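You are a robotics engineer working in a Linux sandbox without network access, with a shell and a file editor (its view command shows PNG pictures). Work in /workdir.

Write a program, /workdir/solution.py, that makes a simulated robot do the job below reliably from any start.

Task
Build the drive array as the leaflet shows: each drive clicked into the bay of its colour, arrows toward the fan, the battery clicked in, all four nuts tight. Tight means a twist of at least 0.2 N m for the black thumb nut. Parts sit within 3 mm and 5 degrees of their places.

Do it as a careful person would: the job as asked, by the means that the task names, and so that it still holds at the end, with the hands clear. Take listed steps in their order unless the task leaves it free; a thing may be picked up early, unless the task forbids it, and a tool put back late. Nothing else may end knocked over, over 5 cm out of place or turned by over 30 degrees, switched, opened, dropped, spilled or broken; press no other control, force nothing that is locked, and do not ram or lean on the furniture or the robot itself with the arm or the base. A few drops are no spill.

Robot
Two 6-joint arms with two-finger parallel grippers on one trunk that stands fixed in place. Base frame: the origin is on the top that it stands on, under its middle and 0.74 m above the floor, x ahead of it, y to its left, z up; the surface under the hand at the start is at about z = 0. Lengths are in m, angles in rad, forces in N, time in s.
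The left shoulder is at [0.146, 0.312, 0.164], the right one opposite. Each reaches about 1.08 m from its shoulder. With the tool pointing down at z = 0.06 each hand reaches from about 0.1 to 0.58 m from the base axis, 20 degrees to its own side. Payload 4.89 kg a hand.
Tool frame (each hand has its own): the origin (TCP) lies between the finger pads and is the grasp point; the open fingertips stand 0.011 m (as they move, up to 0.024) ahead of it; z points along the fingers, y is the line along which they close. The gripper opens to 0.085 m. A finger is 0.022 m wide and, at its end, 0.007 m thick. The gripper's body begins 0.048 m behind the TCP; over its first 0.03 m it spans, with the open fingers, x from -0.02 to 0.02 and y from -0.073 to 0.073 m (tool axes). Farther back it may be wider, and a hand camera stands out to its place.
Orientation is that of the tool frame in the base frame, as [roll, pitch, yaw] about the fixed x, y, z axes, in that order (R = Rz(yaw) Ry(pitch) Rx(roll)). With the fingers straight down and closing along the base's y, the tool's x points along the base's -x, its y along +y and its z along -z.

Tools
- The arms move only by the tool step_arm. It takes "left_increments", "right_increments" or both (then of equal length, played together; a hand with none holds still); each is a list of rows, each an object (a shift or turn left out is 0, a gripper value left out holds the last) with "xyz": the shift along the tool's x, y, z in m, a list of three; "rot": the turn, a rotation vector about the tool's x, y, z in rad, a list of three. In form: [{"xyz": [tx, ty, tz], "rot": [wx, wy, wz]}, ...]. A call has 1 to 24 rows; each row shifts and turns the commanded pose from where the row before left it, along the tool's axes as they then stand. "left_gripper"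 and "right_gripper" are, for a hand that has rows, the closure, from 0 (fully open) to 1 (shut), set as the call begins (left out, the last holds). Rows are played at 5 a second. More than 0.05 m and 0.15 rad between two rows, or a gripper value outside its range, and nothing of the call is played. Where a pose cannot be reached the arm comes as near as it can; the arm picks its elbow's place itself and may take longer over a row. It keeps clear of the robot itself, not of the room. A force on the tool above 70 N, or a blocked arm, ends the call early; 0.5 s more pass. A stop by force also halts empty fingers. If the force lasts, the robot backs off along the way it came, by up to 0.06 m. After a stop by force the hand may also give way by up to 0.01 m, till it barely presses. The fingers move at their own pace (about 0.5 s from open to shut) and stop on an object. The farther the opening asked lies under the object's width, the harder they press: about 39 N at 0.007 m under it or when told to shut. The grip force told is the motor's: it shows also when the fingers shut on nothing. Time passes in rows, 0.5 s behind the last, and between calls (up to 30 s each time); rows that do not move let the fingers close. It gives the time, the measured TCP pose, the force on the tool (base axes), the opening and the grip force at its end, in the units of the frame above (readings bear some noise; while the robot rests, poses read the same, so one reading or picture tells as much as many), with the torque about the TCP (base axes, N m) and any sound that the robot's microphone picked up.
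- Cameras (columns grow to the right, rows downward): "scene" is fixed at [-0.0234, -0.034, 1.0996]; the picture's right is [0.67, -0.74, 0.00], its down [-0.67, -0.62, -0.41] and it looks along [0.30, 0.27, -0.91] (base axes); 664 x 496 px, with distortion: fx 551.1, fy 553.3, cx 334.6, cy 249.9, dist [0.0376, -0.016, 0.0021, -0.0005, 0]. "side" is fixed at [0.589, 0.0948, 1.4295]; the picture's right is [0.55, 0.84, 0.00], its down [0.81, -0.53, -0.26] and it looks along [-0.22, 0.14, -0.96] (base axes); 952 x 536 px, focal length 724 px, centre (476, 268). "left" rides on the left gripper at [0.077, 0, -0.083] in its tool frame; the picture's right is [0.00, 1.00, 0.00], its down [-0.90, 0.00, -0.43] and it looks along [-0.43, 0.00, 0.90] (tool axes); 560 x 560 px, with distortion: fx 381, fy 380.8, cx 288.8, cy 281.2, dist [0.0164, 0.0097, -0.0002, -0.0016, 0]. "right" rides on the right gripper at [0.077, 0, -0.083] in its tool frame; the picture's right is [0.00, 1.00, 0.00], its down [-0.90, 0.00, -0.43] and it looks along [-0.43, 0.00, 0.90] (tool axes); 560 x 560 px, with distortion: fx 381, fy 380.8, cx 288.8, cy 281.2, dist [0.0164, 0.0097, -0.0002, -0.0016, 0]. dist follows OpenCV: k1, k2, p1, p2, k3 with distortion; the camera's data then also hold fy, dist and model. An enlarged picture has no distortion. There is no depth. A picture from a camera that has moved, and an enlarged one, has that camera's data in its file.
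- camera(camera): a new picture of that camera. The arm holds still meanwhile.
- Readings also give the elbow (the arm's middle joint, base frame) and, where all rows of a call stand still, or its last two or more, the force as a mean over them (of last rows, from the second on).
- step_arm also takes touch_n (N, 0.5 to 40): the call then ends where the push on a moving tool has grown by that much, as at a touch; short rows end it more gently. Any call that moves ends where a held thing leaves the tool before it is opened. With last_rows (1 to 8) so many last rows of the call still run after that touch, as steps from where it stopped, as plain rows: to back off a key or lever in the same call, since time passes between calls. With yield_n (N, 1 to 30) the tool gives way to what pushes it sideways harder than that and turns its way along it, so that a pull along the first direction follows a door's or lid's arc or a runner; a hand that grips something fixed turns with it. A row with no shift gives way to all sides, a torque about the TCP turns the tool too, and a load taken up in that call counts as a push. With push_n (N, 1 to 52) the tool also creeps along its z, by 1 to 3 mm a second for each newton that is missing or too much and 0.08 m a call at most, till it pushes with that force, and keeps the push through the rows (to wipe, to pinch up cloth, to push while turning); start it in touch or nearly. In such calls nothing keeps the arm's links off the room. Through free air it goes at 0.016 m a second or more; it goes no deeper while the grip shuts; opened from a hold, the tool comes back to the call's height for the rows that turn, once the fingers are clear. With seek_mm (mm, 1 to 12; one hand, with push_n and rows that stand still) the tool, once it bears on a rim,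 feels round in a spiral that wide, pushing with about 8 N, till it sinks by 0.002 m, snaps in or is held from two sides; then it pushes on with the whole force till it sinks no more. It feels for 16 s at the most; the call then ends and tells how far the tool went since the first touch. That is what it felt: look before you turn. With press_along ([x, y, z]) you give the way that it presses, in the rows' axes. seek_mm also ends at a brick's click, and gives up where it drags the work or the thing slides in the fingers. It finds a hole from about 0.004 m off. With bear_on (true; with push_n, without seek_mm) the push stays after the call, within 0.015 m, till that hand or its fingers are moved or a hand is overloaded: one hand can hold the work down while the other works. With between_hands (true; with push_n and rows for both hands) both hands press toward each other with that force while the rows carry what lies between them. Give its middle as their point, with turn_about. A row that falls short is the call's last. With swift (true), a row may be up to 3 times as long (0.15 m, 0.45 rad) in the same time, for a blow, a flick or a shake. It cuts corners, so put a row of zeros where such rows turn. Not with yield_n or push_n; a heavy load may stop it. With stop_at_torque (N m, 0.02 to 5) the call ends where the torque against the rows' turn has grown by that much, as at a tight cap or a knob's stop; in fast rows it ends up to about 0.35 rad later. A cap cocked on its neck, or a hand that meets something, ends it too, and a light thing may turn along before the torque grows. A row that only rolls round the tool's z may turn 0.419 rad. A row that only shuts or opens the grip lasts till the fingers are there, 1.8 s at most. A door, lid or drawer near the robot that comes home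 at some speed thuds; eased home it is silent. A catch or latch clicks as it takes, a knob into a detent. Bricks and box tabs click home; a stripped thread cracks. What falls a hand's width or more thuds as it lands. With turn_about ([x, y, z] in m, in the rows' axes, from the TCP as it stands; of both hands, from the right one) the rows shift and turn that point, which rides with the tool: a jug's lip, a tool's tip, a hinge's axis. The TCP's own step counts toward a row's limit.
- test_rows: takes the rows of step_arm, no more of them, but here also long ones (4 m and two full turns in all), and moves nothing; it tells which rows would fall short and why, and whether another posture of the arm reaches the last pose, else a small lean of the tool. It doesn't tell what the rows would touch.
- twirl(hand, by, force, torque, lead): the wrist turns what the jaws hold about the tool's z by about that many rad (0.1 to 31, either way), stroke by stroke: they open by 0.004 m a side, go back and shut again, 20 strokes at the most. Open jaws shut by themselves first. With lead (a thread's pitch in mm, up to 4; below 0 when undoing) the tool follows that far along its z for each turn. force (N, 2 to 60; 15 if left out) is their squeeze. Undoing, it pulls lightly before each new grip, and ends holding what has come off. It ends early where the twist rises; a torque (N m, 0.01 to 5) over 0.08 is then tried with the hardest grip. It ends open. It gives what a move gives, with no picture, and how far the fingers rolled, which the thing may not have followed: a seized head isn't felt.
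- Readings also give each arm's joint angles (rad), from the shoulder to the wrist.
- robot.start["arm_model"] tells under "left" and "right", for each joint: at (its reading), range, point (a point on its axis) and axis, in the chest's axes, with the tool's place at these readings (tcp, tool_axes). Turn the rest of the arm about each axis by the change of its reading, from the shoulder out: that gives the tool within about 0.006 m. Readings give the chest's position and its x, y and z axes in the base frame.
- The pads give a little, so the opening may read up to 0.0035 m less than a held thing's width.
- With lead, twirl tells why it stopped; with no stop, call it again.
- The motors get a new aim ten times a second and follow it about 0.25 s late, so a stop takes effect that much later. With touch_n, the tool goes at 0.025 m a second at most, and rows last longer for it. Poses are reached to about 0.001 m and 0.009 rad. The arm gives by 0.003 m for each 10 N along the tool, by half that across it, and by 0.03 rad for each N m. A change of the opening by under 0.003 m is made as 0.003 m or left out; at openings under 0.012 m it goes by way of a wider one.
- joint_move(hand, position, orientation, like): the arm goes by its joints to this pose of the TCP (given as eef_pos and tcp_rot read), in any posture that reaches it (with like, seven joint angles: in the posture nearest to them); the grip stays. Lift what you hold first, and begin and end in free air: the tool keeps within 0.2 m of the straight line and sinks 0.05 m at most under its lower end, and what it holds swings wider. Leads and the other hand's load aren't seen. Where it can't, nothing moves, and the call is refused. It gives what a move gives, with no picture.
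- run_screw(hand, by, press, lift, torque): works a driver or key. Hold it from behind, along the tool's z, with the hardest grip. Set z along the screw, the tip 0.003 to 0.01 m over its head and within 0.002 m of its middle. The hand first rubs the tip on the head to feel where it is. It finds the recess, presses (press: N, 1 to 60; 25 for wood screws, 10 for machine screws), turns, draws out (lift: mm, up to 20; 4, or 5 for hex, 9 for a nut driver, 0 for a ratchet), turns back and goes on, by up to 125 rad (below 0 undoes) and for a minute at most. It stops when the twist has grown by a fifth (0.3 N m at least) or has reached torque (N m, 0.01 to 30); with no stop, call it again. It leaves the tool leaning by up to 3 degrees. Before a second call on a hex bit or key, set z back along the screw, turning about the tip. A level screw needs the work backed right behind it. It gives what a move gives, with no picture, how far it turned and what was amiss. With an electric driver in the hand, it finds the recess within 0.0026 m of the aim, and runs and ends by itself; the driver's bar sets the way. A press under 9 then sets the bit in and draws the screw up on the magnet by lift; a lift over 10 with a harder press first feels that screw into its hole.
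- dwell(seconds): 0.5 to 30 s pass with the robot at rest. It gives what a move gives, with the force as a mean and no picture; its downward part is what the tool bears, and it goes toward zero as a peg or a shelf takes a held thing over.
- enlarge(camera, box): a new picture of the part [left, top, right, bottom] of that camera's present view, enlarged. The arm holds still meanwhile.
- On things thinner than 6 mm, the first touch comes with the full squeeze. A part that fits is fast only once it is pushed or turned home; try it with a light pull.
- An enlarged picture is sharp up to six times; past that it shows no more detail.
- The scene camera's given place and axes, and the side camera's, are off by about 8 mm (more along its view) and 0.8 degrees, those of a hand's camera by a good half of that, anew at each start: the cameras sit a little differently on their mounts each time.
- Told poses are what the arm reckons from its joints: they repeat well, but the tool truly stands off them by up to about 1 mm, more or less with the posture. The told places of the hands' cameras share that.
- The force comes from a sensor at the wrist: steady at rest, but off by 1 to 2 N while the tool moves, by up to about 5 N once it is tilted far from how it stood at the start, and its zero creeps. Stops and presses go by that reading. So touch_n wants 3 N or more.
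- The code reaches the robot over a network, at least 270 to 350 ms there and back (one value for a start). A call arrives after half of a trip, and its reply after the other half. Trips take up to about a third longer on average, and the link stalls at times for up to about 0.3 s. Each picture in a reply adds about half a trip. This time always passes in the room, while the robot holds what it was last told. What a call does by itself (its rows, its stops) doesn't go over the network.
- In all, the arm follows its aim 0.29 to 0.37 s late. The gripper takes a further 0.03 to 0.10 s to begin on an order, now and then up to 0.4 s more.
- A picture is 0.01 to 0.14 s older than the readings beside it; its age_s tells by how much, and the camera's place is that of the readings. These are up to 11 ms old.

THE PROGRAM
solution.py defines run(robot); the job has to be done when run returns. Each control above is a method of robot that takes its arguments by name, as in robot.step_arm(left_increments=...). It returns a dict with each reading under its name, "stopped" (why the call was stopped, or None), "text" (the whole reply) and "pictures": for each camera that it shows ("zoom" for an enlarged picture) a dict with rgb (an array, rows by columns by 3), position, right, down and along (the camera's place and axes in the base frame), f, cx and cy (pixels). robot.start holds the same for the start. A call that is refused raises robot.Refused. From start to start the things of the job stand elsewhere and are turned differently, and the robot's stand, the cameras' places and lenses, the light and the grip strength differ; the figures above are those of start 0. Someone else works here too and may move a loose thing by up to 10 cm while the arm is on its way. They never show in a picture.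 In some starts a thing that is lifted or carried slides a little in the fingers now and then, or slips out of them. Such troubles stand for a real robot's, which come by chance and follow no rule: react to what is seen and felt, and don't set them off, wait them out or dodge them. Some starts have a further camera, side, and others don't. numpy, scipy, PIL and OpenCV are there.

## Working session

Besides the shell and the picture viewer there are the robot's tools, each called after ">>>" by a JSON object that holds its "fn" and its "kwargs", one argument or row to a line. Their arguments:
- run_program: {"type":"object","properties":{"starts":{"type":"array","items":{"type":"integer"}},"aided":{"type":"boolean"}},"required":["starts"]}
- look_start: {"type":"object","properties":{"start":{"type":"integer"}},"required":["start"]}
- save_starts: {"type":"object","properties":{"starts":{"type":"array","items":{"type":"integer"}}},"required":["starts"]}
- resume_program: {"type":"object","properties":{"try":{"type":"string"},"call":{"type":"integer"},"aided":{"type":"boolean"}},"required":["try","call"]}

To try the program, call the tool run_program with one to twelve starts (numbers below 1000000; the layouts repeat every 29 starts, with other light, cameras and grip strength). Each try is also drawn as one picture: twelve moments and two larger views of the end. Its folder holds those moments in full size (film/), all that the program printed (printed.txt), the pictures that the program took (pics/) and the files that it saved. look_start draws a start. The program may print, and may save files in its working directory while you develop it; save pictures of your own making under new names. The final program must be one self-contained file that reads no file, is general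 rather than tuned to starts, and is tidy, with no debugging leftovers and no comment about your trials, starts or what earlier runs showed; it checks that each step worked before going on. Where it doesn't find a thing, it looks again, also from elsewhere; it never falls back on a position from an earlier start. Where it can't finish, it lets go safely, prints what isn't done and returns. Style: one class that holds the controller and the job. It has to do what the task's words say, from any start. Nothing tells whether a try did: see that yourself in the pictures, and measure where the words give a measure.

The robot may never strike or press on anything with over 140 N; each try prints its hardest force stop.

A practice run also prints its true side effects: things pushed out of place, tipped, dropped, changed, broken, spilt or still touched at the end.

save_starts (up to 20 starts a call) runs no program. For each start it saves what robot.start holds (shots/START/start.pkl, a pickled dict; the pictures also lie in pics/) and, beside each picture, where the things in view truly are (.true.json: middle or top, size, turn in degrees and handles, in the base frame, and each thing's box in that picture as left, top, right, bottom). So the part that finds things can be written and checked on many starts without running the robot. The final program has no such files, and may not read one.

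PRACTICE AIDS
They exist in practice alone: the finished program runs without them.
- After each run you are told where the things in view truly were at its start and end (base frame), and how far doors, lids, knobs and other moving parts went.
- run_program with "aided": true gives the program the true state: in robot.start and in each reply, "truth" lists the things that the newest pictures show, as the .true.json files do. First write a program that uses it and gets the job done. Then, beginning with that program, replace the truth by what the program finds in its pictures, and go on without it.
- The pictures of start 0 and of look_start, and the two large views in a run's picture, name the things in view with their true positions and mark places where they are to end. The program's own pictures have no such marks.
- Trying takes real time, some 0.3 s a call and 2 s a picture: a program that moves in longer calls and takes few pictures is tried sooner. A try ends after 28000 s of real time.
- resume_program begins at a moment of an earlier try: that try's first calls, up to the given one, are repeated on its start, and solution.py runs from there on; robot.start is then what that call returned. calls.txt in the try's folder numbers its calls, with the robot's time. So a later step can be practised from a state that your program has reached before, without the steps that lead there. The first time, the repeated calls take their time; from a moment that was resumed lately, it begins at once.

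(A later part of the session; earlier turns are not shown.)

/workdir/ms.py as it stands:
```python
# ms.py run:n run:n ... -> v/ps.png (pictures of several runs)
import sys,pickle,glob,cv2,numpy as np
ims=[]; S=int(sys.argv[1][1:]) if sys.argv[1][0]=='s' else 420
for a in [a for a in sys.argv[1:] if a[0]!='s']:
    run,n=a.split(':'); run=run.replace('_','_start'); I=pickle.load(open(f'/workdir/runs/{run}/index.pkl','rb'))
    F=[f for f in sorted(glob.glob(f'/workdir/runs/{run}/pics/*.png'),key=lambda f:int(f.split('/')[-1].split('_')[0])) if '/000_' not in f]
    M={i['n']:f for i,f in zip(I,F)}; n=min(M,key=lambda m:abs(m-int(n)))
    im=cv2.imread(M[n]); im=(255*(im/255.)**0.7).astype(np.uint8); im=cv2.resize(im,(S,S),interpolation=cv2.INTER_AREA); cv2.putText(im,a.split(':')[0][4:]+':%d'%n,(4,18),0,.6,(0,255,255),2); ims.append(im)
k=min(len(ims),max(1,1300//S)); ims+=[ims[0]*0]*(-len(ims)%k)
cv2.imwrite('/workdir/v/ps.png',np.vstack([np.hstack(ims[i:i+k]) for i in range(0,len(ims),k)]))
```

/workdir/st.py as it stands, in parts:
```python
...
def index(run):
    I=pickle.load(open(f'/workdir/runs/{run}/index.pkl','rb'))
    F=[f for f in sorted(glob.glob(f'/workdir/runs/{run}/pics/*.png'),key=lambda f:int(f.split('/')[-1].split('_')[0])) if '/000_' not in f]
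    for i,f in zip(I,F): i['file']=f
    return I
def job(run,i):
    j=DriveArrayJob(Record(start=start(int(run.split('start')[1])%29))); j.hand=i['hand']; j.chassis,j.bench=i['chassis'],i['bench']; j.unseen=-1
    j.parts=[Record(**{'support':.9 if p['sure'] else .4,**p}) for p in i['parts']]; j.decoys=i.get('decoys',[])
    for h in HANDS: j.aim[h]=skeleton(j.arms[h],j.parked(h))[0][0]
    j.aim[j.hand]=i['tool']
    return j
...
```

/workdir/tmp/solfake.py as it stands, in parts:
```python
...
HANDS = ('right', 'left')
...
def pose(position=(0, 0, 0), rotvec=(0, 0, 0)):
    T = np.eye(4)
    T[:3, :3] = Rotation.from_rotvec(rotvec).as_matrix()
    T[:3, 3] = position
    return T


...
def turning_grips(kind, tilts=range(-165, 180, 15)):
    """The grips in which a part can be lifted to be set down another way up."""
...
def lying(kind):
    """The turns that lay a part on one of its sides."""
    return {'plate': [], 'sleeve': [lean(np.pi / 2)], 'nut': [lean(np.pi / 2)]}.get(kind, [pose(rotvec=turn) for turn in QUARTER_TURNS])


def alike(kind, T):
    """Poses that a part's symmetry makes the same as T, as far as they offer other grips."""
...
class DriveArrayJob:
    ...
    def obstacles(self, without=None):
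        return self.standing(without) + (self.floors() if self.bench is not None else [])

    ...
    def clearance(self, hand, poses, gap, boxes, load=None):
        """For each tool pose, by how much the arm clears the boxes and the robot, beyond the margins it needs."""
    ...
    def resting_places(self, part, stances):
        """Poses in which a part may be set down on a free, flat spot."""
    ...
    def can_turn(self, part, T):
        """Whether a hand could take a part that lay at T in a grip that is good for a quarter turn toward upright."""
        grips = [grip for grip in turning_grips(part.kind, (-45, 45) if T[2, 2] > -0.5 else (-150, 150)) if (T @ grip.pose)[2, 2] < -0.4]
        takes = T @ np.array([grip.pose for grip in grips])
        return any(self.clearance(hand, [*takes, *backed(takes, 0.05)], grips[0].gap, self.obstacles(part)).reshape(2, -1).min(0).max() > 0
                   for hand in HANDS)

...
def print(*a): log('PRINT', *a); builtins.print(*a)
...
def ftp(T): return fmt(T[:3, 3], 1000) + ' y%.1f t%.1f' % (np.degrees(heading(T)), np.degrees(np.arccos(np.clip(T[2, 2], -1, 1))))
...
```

View /workdir/v/ps.png

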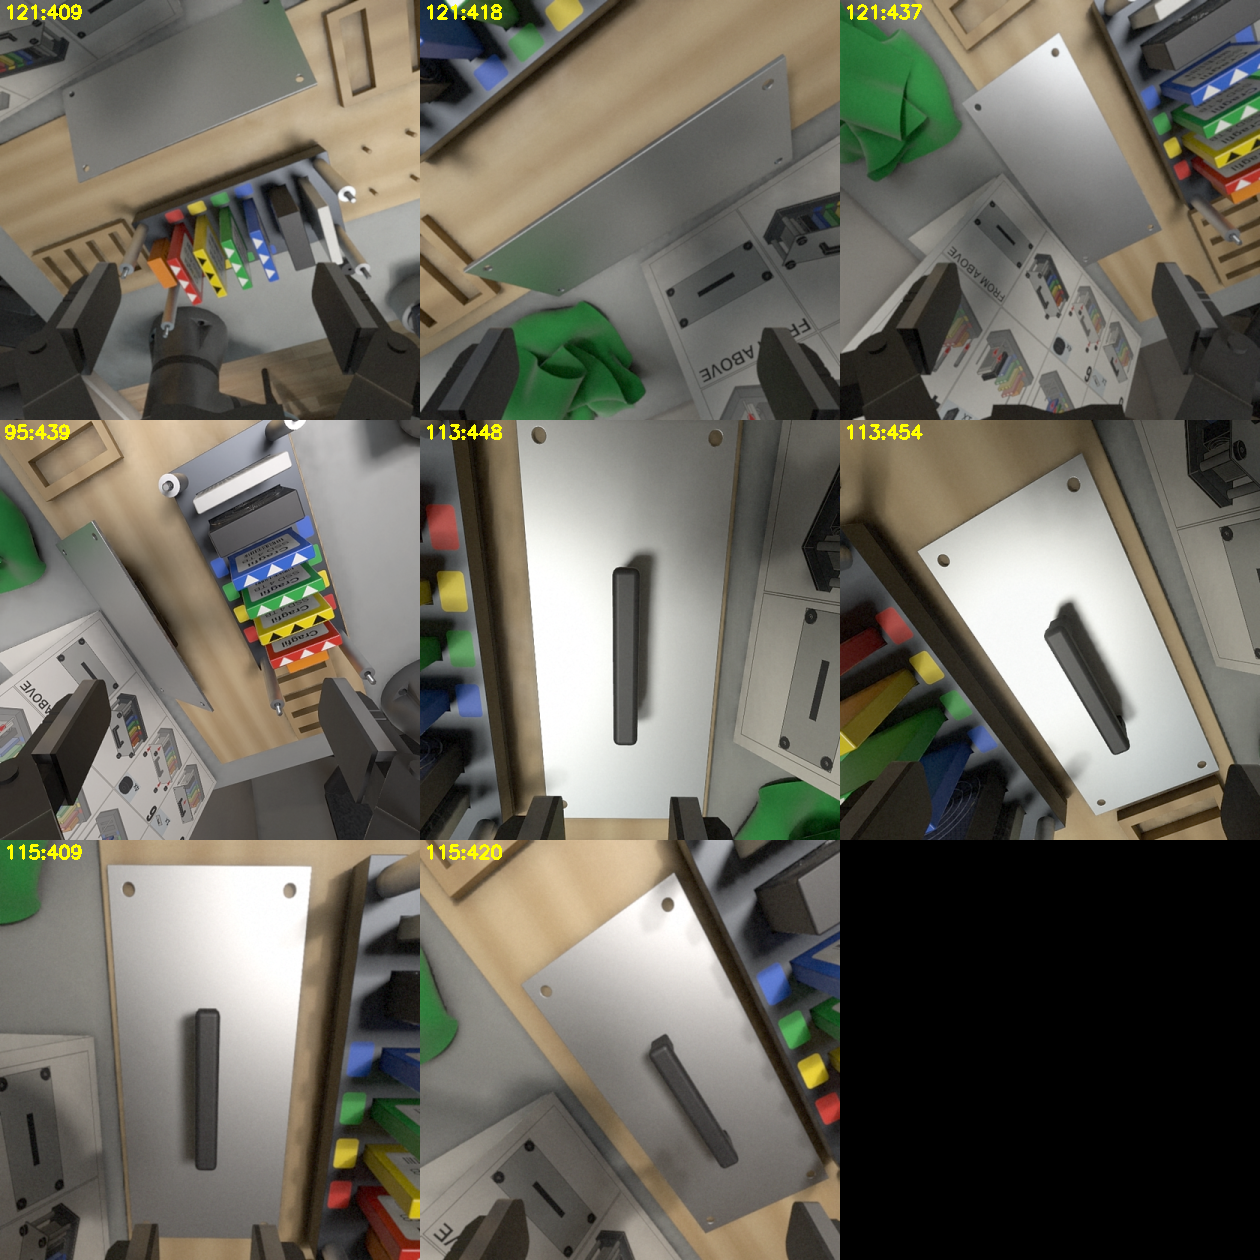

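```bash
cd /workdir; for a in "110 sleeve" "111 nut" "125 nut"; do set -- $a; echo "== $1"; sed -n "/DROP $2/,\$p" runs/021_start$1/log.txt | grep -E "DROP|SIGHT|INSPECT|fit take|PRINT|=== (drag|turn)|WAY [rl]|push_n=4|TEST" | cut -c1-170 | head -24; done; grep -E "=====|WAY [rl]|PRINT" runs/021_start125/log.txt | sed -n '/install plate/,$p' | cut -c1-150 | head -60; python ms.py s320 021_110:420 021_110:600 021_111:700 021_114:380
```

```text
== 110
DROP sleeve [258.9 -156.6 127.5] y18.0 t1.0 [('silver sleeve', [0.277, 0.211, 0.088], -67.0, 0), ('silver sleeve', [0.178, 0.211, 0.088], -43.0, 0), ('silver sleeve', [0.
PRINT sleeve: TEST DROP
SIGHT sleeve 0.83 [259.6 -101.1 52.5] y0.7 t0.2
WAY right cost 0.05 gap 28 grip [-0.0 0.0 44.4] y0.0 t0.0 take [259.6 -100.9 96.9] y23.2 t0.2 put [177.8 -33.7 132.4] y45.1 t0.0
  fit take sleeve sleeve 0.81 [258.9 -100.9 52.8] y23.1 t0.4 from first start [-0.6 0.2 0.3]
SIGHT sleeve 0.50 [247.5 453.8 23.9] y58.2 t79.4
INSPECT False [247.5 453.8 23.9] y58.2 t79.4
SIGHT sleeve 0.52 [337.5 121.8 38.6] y59.5 t78.6
INSPECT True [339.5 92.4 6.7] y-65.9 t84.6
===== turn_up sleeve [339.5 92.4 6.7] y-65.9 t84.6
===== drag sleeve [339.5 92.4 6.7] y-65.9 t84.6
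424 step L 815s [350.5 142.5 37.0] [0.0 -0.1 0.6] F [0.2 -1.7 3.9] g0.0 push_n=4 
SIGHT sleeve 0.51 [505.1 135.3 45.9] y120.9 t88.6
INSPECT False [505.1 135.3 45.9] y120.9 t88.6
SIGHT sleeve 0.49 [348.1 117.0 40.8] y60.8 t85.4
INSPECT True [339.4 126.6 4.5] y49.1 t86.4
===== turn_up sleeve [339.4 126.6 4.5] y49.1 t86.4
===== drag sleeve [339.4 126.6 4.5] y49.1 t86.4
PRINT sleeve: no grip on it is in reach
INSPECT True [339.7 100.7 6.2] y58.3 t84.4
===== turn_up sleeve [339.7 100.7 6.2] y58.3 t84.4
===== drag sleeve [339.7 100.7 6.2] y58.3 t84.4
PRINT sleeve: no grip on it is in reach
INSPECT True [339.4 91.4 6.2] y60.5 t83.9
== 111
DROP nut [64.5 -59.4 82.7] y122.1 t1.3 [('black thumb nut', [0.023, -0.055, 0.008], -87.0, 180), ('black thumb nut', [0.278, -0.032, 0.143], -118.0, 0), ('black thumb nut
PRINT nut: TEST DROP
SIGHT nut 0.61 [24.5 -57.4 8.0] y0.0 t0.0
INSPECT True [301.5 -151.1 16.0] y121.0 t0.2
WAY right cost 0.40 gap 38 grip [0.0 -0.0 19.0] y180.0 t0.0 take [301.5 -151.1 35.0] y1.0 t0.2 put [176.4 211.5 161.0] y45.1 t0.0
  fit take nut nut 0.85 [301.1 -151.3 16.6] y-178.5 t0.1 from first start [-0.4 -0.2 0.6]
INSPECT True [425.0 -264.1 6.8] y81.8 t0.9
===== turn_up nut [425.0 -264.1 6.8] y81.8 t0.9
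592 TEST right hand would fall short: row 19, 20 (row 19: the arm would meet the robot's body; short by 0.011 m and 0.0 rad; no clear posture reaches the last pose from h
WAY right cost 1.22 gap 38 grip [-4.3 0.0 21.5] y180.0 t30.0 take [424.5 -268.1 28.3] y-98.4 t29.2 put [380.5 126.8 40.5] y-45.0 t30.0
  fit take nut nut 0.82 [424.7 -263.6 7.3] y82.1 t0.8 from first start [-0.3 0.5 0.5]
INSPECT True [377.5 130.5 15.9] y36.7 t0.3
WAY right cost 0.41 gap 38 grip [-0.0 0.0 19.0] y0.0 t0.0 take [377.6 130.6 34.9] y66.7 t0.3 put [278.3 210.3 161.0] y90.1 t0.0
  fit take nut nut 0.87 [377.5 130.4 16.4] y66.6 t0.3 from first start [0.0 -0.1 0.5]
INSPECT False [9.3 380.3 12.5] y0.0 t0.0
INSPECT False [406.8 -425.2 12.5] y0.0 t0.0
662 TEST right hand would fall short: row 18, 19, 20 (row 18: the arm would meet the robot's body; short by 0.026 m and 0.0 rad; no clear posture reaches the last pose fr
663 TEST right hand would fall short: row 19, 21, 22, 23 (row 19: the arm would meet the robot's body; short by 0.022 m and 0.087 rad; no clear posture reaches the last p
667 TEST right hand would fall short: row 2, 3, 4, 5, 6, 7, 8, 9, 10 (row 2: the arm would meet the robot's body; short by 0.001 m and 0.087 rad; another posture of the a
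668 TEST right hand would fall short: row 2, 3, 4, 5, 6 (row 2: the arm would meet the robot's body; short by 0.001 m and 0.087 rad; no clear posture reaches the last pos
669 TEST right hand would fall short: row 2, 3, 4, 5, 6, 7, 8, 9, 10, 11, 12, 13 (row 2: the arm would meet the robot's body; short by 0.001 m and 0.087 rad; no clear pos
670 TEST right hand would fall short: row 2, 3, 4, 5, 6, 7, 8, 9, 10 (row 2: the arm would meet the robot's body; short by 0.003 m and 0.105 rad; no clear posture reaches
671 TEST right hand would fall short: row 2, 3, 4, 5, 6, 7, 8, 9, 10, 11, 12, 13 (row 2: the arm would meet the robot's body; short by 0.003 m and 0.105 rad; no clear pos
675 TEST right hand would fall short: row 7, 8, 9, 10 (row 7: the arm would meet the robot's body; short by 0.002 m and 0.122 rad; no clear posture reaches the last pose 
== 125
DROP nut [207.1 -102.5 157.6] y-50.9 t0.5 [('black thumb nut', [0.098, -0.223, 0.008], -139.0, 0), ('black thumb nut', [0.278, -0.032, 0.143], 150.0, 0), ('black thumb nu
PRINT nut: TEST DROP
SIGHT nut 0.77 [96.6 -223.5 8.0] y0.0 t0.0; 0.64 [213.6 -105.0 12.5] y0.0 t0.0
INSPECT True [97.2 -222.8 6.1] y-64.4 t0.4
WAY left cost 0.58 gap 38 grip [-0.0 0.0 21.5] y0.0 t0.0 take [97.4 -222.8 27.6] y-64.4 t0.4 put [177.7 -32.3 163.5] y-45.0 t0.0
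  fit take nut nut 0.81 [97.1 -222.5 6.7] y-64.7 t0.4 from first start [-0.2 0.3 0.6]
INSPECT True [213.3 -105.0 19.3] y83.8 t90.6
===== turn_up nut [213.3 -105.0 19.3] y83.8 t90.6
===== drag nut [213.3 -105.0 19.3] y83.8 t90.6
611 step L 1443s [240.4 -147.0 56.1] [0.0 0.1 -90.1] F [-0.2 0.6 0.5] g0.0 push_n=4 
SIGHT nut 0.81 [234.8 -112.0 8.0] y0.0 t0.0
INSPECT True [233.9 -111.7 14.7] y149.3 t180.0
===== turn_up nut [233.9 -111.7 14.7] y149.3 t180.0
WAY left cost 1.52 gap 38 grip [-3.2 0.0 -21.5] y-0.0 t165.0 take [231.1 -113.3 36.2] y29.3 t15.0 put [374.5 -12.4 40.5] y45.0 t15.0
  fit take nut nut 0.83 [233.8 -111.9 15.5] y29.2 t179.9 from first start [-0.1 -0.2 0.8]
INSPECT True [377.3 -9.7 15.1] y-74.0 t179.9
===== turn_up nut [377.3 -9.7 15.1] y-74.0 t179.9
WAY left cost 1.42 gap 38 grip [-3.2 0.0 -21.5] y180.0 t165.0 take [379.7 -11.8 36.6] y-44.0 t15.0 put [379.1 -12.4 40.5] y-45.0 t15.0
  fit take nut nut 0.87 [376.9 -9.8 15.8] y136.0 t179.9 from first start [-0.4 -0.1 0.7]
INSPECT True [377.2 -11.2 14.8] y166.5 t179.9
===== turn_up nut [377.2 -11.2 14.8] y166.5 t179.9
WAY left cost 1.43 gap 38 grip [-3.2 0.0 -21.5] y180.0 t165.0 take [379.5 -13.4 36.3] y-43.5 t15.0 put [379.1 -12.4 40.5] y-45.0 t15.0
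  fit take nut nut 0.87 [377.1 -11.4 15.6] y136.5 t179.9 from first start [-0.1 -0.2 0.8]
INSPECT True [376.9 -11.2 15.0] y165.4 t179.9
===== install plate [377.7 89.6 12.2] y-0.1 t0.2
WAY right cost 0.05 gap 28 grip [-0.0 -0.0 42.9] y90.0 t0.0 take [377.8 89.5 55.1] y89.9 t0.2 put [227.6 89.8 175.4] y90.1 t0.0
PRINT plate: TEST DROP
===== recover plate [376.8 90.2 146.2] y-0.1 t0.6
===== install plate [376.1 90.6 11.7] y-0.1 t0.1
WAY right cost 0.05 gap 28 grip [-0.0 -0.0 42.9] y90.0 t0.0 take [376.1 90.6 54.7] y89.9 t0.1 put [227.4 89.6 175.4] y90.0 t0.0
===== inspect nut [272.6 -235.3 17.0] y0.0 t0.0
===== install nut [273.9 -235.3 17.0] y12.8 t0.1
WAY right cost 0.35 gap 38 grip [-0.0 0.0 19.0] y0.0 t0.0 take [273.9 -235.3 36.0] y12.8 t0.1 put [277.4 -32.2 161.0] y45.0 t0.0
===== inspect nut [196.1 -242.8 17.0] y0.0 t0.0
===== install nut [196.8 -242.2 16.7] y145.1 t0.1
WAY left cost 0.67 gap 38 grip [-0.0 0.0 19.0] y0.0 t0.0 take [196.8 -242.3 35.8] y-64.9 t0.1 put [177.7 -32.3 161.0] y-45.0 t0.0
PRINT nut: it is not where it was
===== recover nut [196.8 -242.2 16.7] y-64.9 t0.1
===== inspect nut [249.8 -216.2 17.0] y0.0 t0.0
===== install nut [249.8 -216.4 15.3] y-121.0 t0.4
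WAY left cost 0.58 gap 38 grip [-0.0 0.0 21.5] y0.0 t0.0 take [249.9 -216.5 36.9] y-61.0 t0.4 put [177.7 -32.3 163.5] y-45.0 t0.0
PRINT nut: TEST DROP
===== recover nut [207.1 -102.5 157.6] y-50.9 t0.5
===== inspect nut [96.6 -223.5 8.0] y0.0 t0.0
===== install nut [97.2 -222.8 6.1] y-64.4 t0.4
WAY left cost 0.58 gap 38 grip [-0.0 0.0 21.5] y0.0 t0.0 take [97.4 -222.8 27.6] y-64.4 t0.4 put [177.7 -32.3 163.5] y-45.0 t0.0
===== inspect nut [213.6 -105.0 12.5] y0.0 t0.0
===== install nut [213.3 -105.0 19.3] y83.8 t90.6
===== turn_up nut [213.3 -105.0 19.3] y83.8 t90.6
===== drag nut [213.3 -105.0 19.3] y83.8 t90.6
===== inspect nut [234.8 -112.0 8.0] y0.0 t0.0
===== install nut [233.9 -111.7 14.7] y149.3 t180.0
===== turn_up nut [233.9 -111.7 14.7] y149.3 t180.0
WAY left cost 1.52 gap 38 grip [-3.2 0.0 -21.5] y-0.0 t165.0 take [231.1 -113.3 36.2] y29.3 t15.0 put [374.5 -12.4 40.5] y45.0 t15.0
===== inspect nut [376.9 -10.6 15.9] y45.3 t179.9
===== install nut [377.3 -9.7 15.1] y-74.0 t179.9
===== turn_up nut [377.3 -9.7 15.1] y-74.0 t179.9
WAY left cost 1.42 gap 38 grip [-3.2 0.0 -21.5] y180.0 t165.0 take [379.7 -11.8 36.6] y-44.0 t15.0 put [379.1 -12.4 40.5] y-45.0 t15.0
===== inspect nut [376.7 -10.6 16.7] y135.6 t179.8
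===== install nut [377.2 -11.2 14.8] y166.5 t179.9
===== turn_up nut [377.2 -11.2 14.8] y166.5 t179.9
WAY left cost 1.43 gap 38 grip [-3.2 0.0 -21.5] y180.0 t165.0 take [379.5 -13.4 36.3] y-43.5 t15.0 put [379.1 -12.4 40.5] y-45.0 t15.0
===== inspect nut [376.6 -10.5 16.8] y135.3 t179.8
===== install nut [376.9 -11.2 15.0] y165.4 t179.9
===== turn_up nut [376.9 -11.2 15.0] y165.4 t179.9
WAY left cost 1.42 gap 38 grip [-3.2 0.0 -21.5] y180.0 t165.0 take [379.2 -13.4 36.5] y-44.6 t15.1 put [379.1 -12.4 40.5] y-45.0 t15.0
===== inspect nut [376.5 -10.7 15.9] y135.5 t179.8
===== install nut [376.7 -11.1 14.9] y166.9 t179.9
===== turn_up nut [376.7 -11.1 14.9] y166.9 t179.9
WAY left cost 1.43 gap 38 grip [-3.2 0.0 -21.5] y180.0 t165.0 take [379.1 -13.2 36.4] y-43.1 t15.0 put [379.1 -12.4 40.5] y-45.0 t15.0
===== inspect nut [377.2 -10.4 15.8] y135.4 t179.7
===== install nut [377.4 -10.8 14.8] y167.1 t179.9
===== turn_up nut [377.4 -10.8 14.8] y167.1 t179.9
WAY left cost 1.43 gap 38 grip [-3.2 0.0 -21.5] y180.0 t165.0 take [379.7 -13.0 36.3] y-42.9 t15.0 put [379.1 -12.4 40.5] y-45.0 t15.0
===== inspect nut [377.1 -10.9 16.5] y135.3 t179.8
===== install nut [377.5 -11.3 15.1] y165.5 t179.8
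===== turn_up nut [377.5 -11.3 15.1] y165.5 t179.8
WAY left cost 1.42 gap 38 grip [-3.2 0.0 -21.5] y180.0 t165.0 take [379.9 -13.5 36.6] y-44.5 t15.1 put [379.1 -12.4 40.5] y-45.0 t15.0
===== inspect nut [377.4 -11.2 16.9] y135.3 t179.7
===== install nut [377.8 -11.9 15.2] y166.3 t179.9
===== turn_up nut [377.8 -11.9 15.2] y166.3 t179.9
WAY left cost 1.36 gap 38 grip [0.1 0.0 -20.8] y180.0 t165.0 take [377.8 -11.8 36.0] y-43.7 t15.0 put [376.7 -10.1 39.8] y-45.0 t15.0
===== inspect nut [377.2 -11.1 16.7] y135.4 t179.6
===== install nut [377.5 -11.6 15.4] y166.5 t179.8
```

View /workdir/v/ps.png

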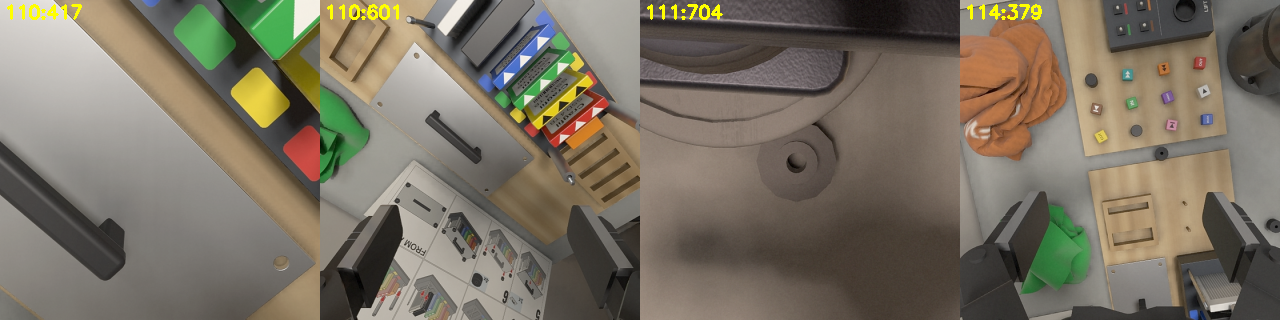

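```bash
cd /workdir; export OMP_NUM_THREADS=1; for s in 112 115 97 102 117; do echo "== $s"; sed -n '/DROP nut/,$p' runs/021_start$s/log.txt | grep -E "==== turn_up|==== drag|WAY [rl].*t(1[0-9][0-9]|[3-9][0-9])\.0 take" | cut -c1-150; done; cat > t36.py <<'EOF'
__name__='x'; exec(open('t26.py').read())
run='021_start125'; I=index(run); i=I[-3]; j=job(run,i)
p=[p for p in j.parts if p.kind=='nut' and p.seat is None and p.pose[2,2]<-.9][0]; print(ftp(p.pose))
G=j.resting_places(p,lying('nut')); print(len(G),[j.can_turn(p,g) for g in G], [tuple(np.round(T[:2,3]*1000).astype(int).tolist()) for T in G[::8]])
boxes=j.obstacles(p)
for tilt in (120,135,150):
  for g in turning_grips('nut',(tilt,)):
    takes=np.array(alike('nut',p.pose))@g.pose; puts=np.array(G)@g.pose
    if puts[:,2,2].min()>-.4: continue
    print(tilt,ftp(g.pose),'%.2f'%g.cost,[('%.1f %.1f'%(1000*j.clearance(h,takes,g.width,boxes).max(),1000*j.clearance(h,puts,g.width+.007,boxes).max())) for h in HANDS]) if g.gap>.035 else 0
EOF
python t36.py
```

```text
== 112
== 115
===== turn_up nut [216.6 -262.4 8.1] y-116.0 t16.3
== 97
===== turn_up nut [227.9 -115.2 7.3] y14.8 t0.3
== 102
===== turn_up nut [129.3 -91.8 7.6] y-167.1 t179.7
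WAY left cost 2.15 gap 38 grip [-9.2 0.0 -19.9] y-0.0 t150.0 take [138.2 -89.7 27.5] y-167.3 t29.9 put [378.2 140.0 33.7] y-90.0 t60.0
===== turn_up nut [377.9 160.1 21.1] y-177.9 t90.1
WAY left cost 1.59 gap 38 grip [17.8 0.0 12.3] y0.0 t60.0 take [377.5 172.3 38.8] y-88.1 t30.1 put [378.2 262.1 31.3] y-90.0 t60.0
== 117
[378.2 -10.6  16.4] y135.5 t179.7
40 [True, True, True, False, False, False, True, True, False, True, True, False, False, False, True, True, False, True, True, False, False, False, True, True, False, True, True, False, False, False, True, True, False, True, True, False, False, False, True, True] [(377, -10), (377, 50), (377, 110), (377, 170), (377, 230)]
120 [-14.7   0.   -6.5] y180.0 t60.0 -0.05 ['-38.4 3.6', '-45.6 3.6']
120 [-16.5   0.   -7.5] y180.0 t60.0 0.13 ['-39.7 5.3', '-45.4 5.3']
120 [-17.8   0.   -8.3] y180.0 t60.0 0.43 ['-40.6 6.6', '-44.7 6.6']
120 [-19.1   0.   -9. ] y180.0 t60.0 0.74 ['-41.5 7.9', '-43.9 7.9']
120 [-13.2   0.   -9.1] y180.0 t60.0 0.01 ['-37.3 2.1', '-43.8 2.1']
120 [-15.    0.  -10.1] y180.0 t60.0 0.11 ['-38.6 3.8', '-42.8 3.8']
120 [-16.3   0.  -10.9] y180.0 t60.0 0.49 ['-39.5 5.1', '-42.1 5.1']
120 [-17.6   0.  -11.6] y180.0 t60.0 0.80 ['-40.4 6.4', '-41.3 6.4']
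120 [-16.2   0.   -3.9] y180.0 t60.0 0.01 ['-39.5 5.1', '-43.0 5.1']
120 [-18.    0.   -4.9] y180.0 t60.0 0.19 ['-40.7 6.8', '-44.0 6.8']
120 [-19.3   0.   -5.7] y180.0 t60.0 0.49 ['-41.7 8.1', '-44.7 8.1']
120 [-20.6   0.   -6.4] y180.0 t60.0 0.80 ['-42.6 9.4', '-45.5 9.4']
120 [-11.7   0.  -11.7] y180.0 t60.0 0.30 ['-36.3 0.6', '-41.2 0.6']
120 [-13.5   0.  -12.7] y180.0 t60.0 0.40 ['-37.5 2.3', '-40.2 2.3']
120 [-14.8   0.  -13.5] y180.0 t60.0 0.55 ['-38.4 3.6', '-39.5 3.6']
120 [-16.1   0.  -14.2] y180.0 t60.0 0.86 ['-38.7 4.9', '-38.7 4.9']
120 [-17.7   0.   -1.3] y180.0 t60.0 0.30 ['-41.9 6.6', '-42.6 6.6']
120 [-19.5   0.   -2.3] y180.0 t60.0 0.48 ['-41.6 8.3', '-41.6 8.3']
120 [-20.8   0.   -3.1] y180.0 t60.0 0.78 ['-42.1 9.6', '-42.1 9.6']
135 [-12.   0. -10.] y180.0 t45.0 -0.05 ['-16.0 2.4', '-16.0 2.4']
135 [-13.5   0.  -11.5] y180.0 t45.0 0.20 ['-16.0 3.8', '-16.0 3.8']
135 [-14.5   0.  -12.5] y180.0 t45.0 0.43 ['-15.9 4.9', '-15.9 4.9']
135 [-15.6   0.  -13.6] y180.0 t45.0 0.66 ['-15.8 5.9', '-15.8 5.9']
135 [-16.6   0.  -14.6] y180.0 t45.0 0.97 ['-15.5 7.0', '-15.5 7.0']
135 [ -9.9   0.  -12.2] y180.0 t45.0 0.01 ['-14.3 0.3', '-14.3 0.3']
135 [-11.3   0.  -13.6] y180.0 t45.0 0.26 ['-14.4 1.7', '-14.4 1.7']
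135 [-12.4   0.  -14.6] y180.0 t45.0 0.49 ['-14.3 2.7', '-14.3 2.7']
135 [-13.5   0.  -15.7] y180.0 t45.0 0.80 ['-14.1 3.8', '-14.1 3.8']
135 [-14.5   0.  -16.8] y180.0 t45.0 1.03 ['-13.9 4.9', '-13.9 4.9']
135 [-14.2   0.   -7.9] y180.0 t45.0 0.01 ['-17.3 4.5', '-17.3 4.5']
135 [-15.6   0.   -9.3] y180.0 t45.0 0.26 ['-17.3 5.9', '-17.3 5.9']
135 [-16.6   0.  -10.4] y180.0 t45.0 0.49 ['-17.3 7.0', '-17.3 7.0']
135 [-17.7   0.  -11.5] y180.0 t45.0 0.80 ['-17.1 8.0', '-17.1 8.0']
135 [-18.8   0.  -12.5] y180.0 t45.0 1.03 ['-16.8 9.1', '-16.8 9.1']
135 [ -7.8   0.  -14.3] y180.0 t45.0 0.22 ['-12.4 -1.9', '-12.4 -1.9']
135 [ -9.2   0.  -15.7] y180.0 t45.0 0.32 ['-12.5 -0.5', '-12.5 -0.5']
135 [-10.3   0.  -16.8] y180.0 t45.0 0.55 ['-12.4 0.6', '-12.4 0.6']
135 [-11.3   0.  -17.8] y180.0 t45.0 0.86 ['-12.2 1.7', '-12.2 1.7']
135 [-12.4   0.  -18.9] y180.0 t45.0 1.09 ['-12.0 2.7', '-12.0 2.7']
135 [-16.3   0.   -5.8] y180.0 t45.0 0.22 ['-18.2 6.6', '-18.2 6.6']
135 [-17.7   0.   -7.2] y180.0 t45.0 0.48 ['-18.3 8.0', '-18.3 8.0']
135 [-18.8   0.   -8.3] y180.0 t45.0 0.71 ['-18.2 9.1', '-18.2 9.1']
135 [-19.8   0.   -9.3] y180.0 t45.0 0.94 ['-18.0 10.2', '-18.0 10.2']
150 [ -8.5   0.  -12.7] y180.0 t30.0 0.03 ['-7.0 1.9', '-7.0 1.9']
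150 [ -9.5   0.  -14.5] y180.0 t30.0 0.28 ['-5.3 2.9', '-5.3 2.9']
150 [-10.3   0.  -15.8] y180.0 t30.0 0.51 ['-4.0 3.7', '-4.0 3.7']
150 [-11.    0.  -17.1] y180.0 t30.0 0.74 ['-2.7 4.4', '-2.7 4.4']
150 [-11.8   0.  -18.4] y180.0 t30.0 0.89 ['-1.4 5.2', '-1.4 5.2']
150 [ -5.9   0.  -14.2] y180.0 t30.0 0.09 ['-5.5 -0.7', '-5.5 -0.7']
150 [ -6.9   0.  -16. ] y180.0 t30.0 0.34 ['-3.8 0.3', '-3.8 0.3']
150 [ -7.7   0.  -17.3] y180.0 t30.0 0.57 ['-2.5 1.1', '-2.5 1.1']
150 [ -8.4   0.  -18.6] y180.0 t30.0 0.72 ['-1.2 1.8', '-1.2 1.8']
150 [ -9.2   0.  -19.9] y180.0 t30.0 0.95 ['0.1 2.6', '0.1 2.6']
150 [-11.1   0.  -11.2] y180.0 t30.0 0.09 ['-8.6 4.5', '-8.6 4.5']
150 [-12.1   0.  -13. ] y180.0 t30.0 0.34 ['-6.8 5.5', '-6.8 5.5']
150 [-12.9   0.  -14.3] y180.0 t30.0 0.57 ['-5.5 6.3', '-5.5 6.3']
150 [-13.6   0.  -15.6] y180.0 t30.0 0.72 ['-4.2 7.0', '-4.2 7.0']
150 [-14.4   0.  -16.9] y180.0 t30.0 0.95 ['-3.0 7.8', '-3.0 7.8']
150 [ -3.3   0.  -15.7] y180.0 t30.0 0.15 ['-4.0 -3.3', '-4.0 -3.3']
150 [ -4.3   0.  -17.5] y180.0 t30.0 0.40 ['-2.3 -2.3', '-2.3 -2.3']
150 [ -5.1   0.  -18.8] y180.0 t30.0 0.63 ['-1.0 -1.5', '-1.0 -1.5']
150 [ -5.8   0.  -20.1] y180.0 t30.0 0.86 ['0.3 -0.8', '0.3 -0.8']
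150 [ -6.6   0.  -21.4] y180.0 t30.0 1.01 ['1.6 -0.0', '1.6 -0.0']
150 [-13.7   0.   -9.7] y180.0 t30.0 0.15 ['-10.1 7.1', '-10.1 7.1']
150 [-14.7   0.  -11.5] y180.0 t30.0 0.40 ['-8.3 8.1', '-8.3 8.1']
150 [-15.5   0.  -12.8] y180.0 t30.0 0.63 ['-7.1 8.9', '-7.1 8.9']
150 [-16.2   0.  -14.1] y180.0 t30.0 0.94 ['-5.8 9.6', '-5.8 9.6']
150 [-17.    0.  -15.4] y180.0 t30.0 1.01 ['-4.5 10.4', '-4.5 10.4']
```

```bash
cd /workdir; ls; wc -l src/*; cat build.sh
```

```text
__pycache__
ba.npy
ba.py
ba2.py
build.sh
cam0.py
ds.py
dv.py
e1.py
e2.py
e3.py
e4.py
e5.py
e6.py
e7.py
e8.py
ed.py
fake.py
fk.sh
lg.sh
lib0.py
m1.py
mkres.py
ms.py
pics
ps.py
runs
sh2.py
sheet.py
shots
show_truth.py
solution.py
src
st.py
start0
t1.py
t10.py
t11.py
t12.py
t13.py
t14.py
t15.py
t16.py
t17.py
t18.py
t19.py
t2.py
t20.py
t21.py
t22.py
t23.py
t24.py
t25.py
t26.py
t27.py
t28.py
t29.py
t3.py
t30.py
t31.py
t32.py
t33.py
t34.py
t35.py
t36.py
t4.py
t5.py
t6.py
t7.py
t8.py
t9.py
tmp
tr.py
v
   359 src/a_head.py
   170 src/b2_shapes.py
   244 src/b3_search.py
   107 src/b_vision.py
   287 src/c_motion.py
   196 src/d_look.py
    95 src/dev_aided.py
    35 src/dev_drop.py
     1 src/dev_dropA.py
     1 src/dev_dropB.py
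    78 src/dev_log.py
    12 src/dev_resume.py
   313 src/e_job.py
     4 src/f_run.py
  1902 total
cd /workdir/src
case $1 in
 dev) (cat a_head.py b_vision.py b2_shapes.py b3_search.py c_motion.py d_look.py e_job.py; echo; echo "CHECK = ${CHECK:-0}"; cat dev_log.py $2 $3) > ../solution.py;;
 *) cat a_head.py b_vision.py b2_shapes.py b3_search.py c_motion.py d_look.py e_job.py f_run.py > ../solution.py;;
esac
cd ..; python -m py_compile solution.py; wc -l solution.py
```

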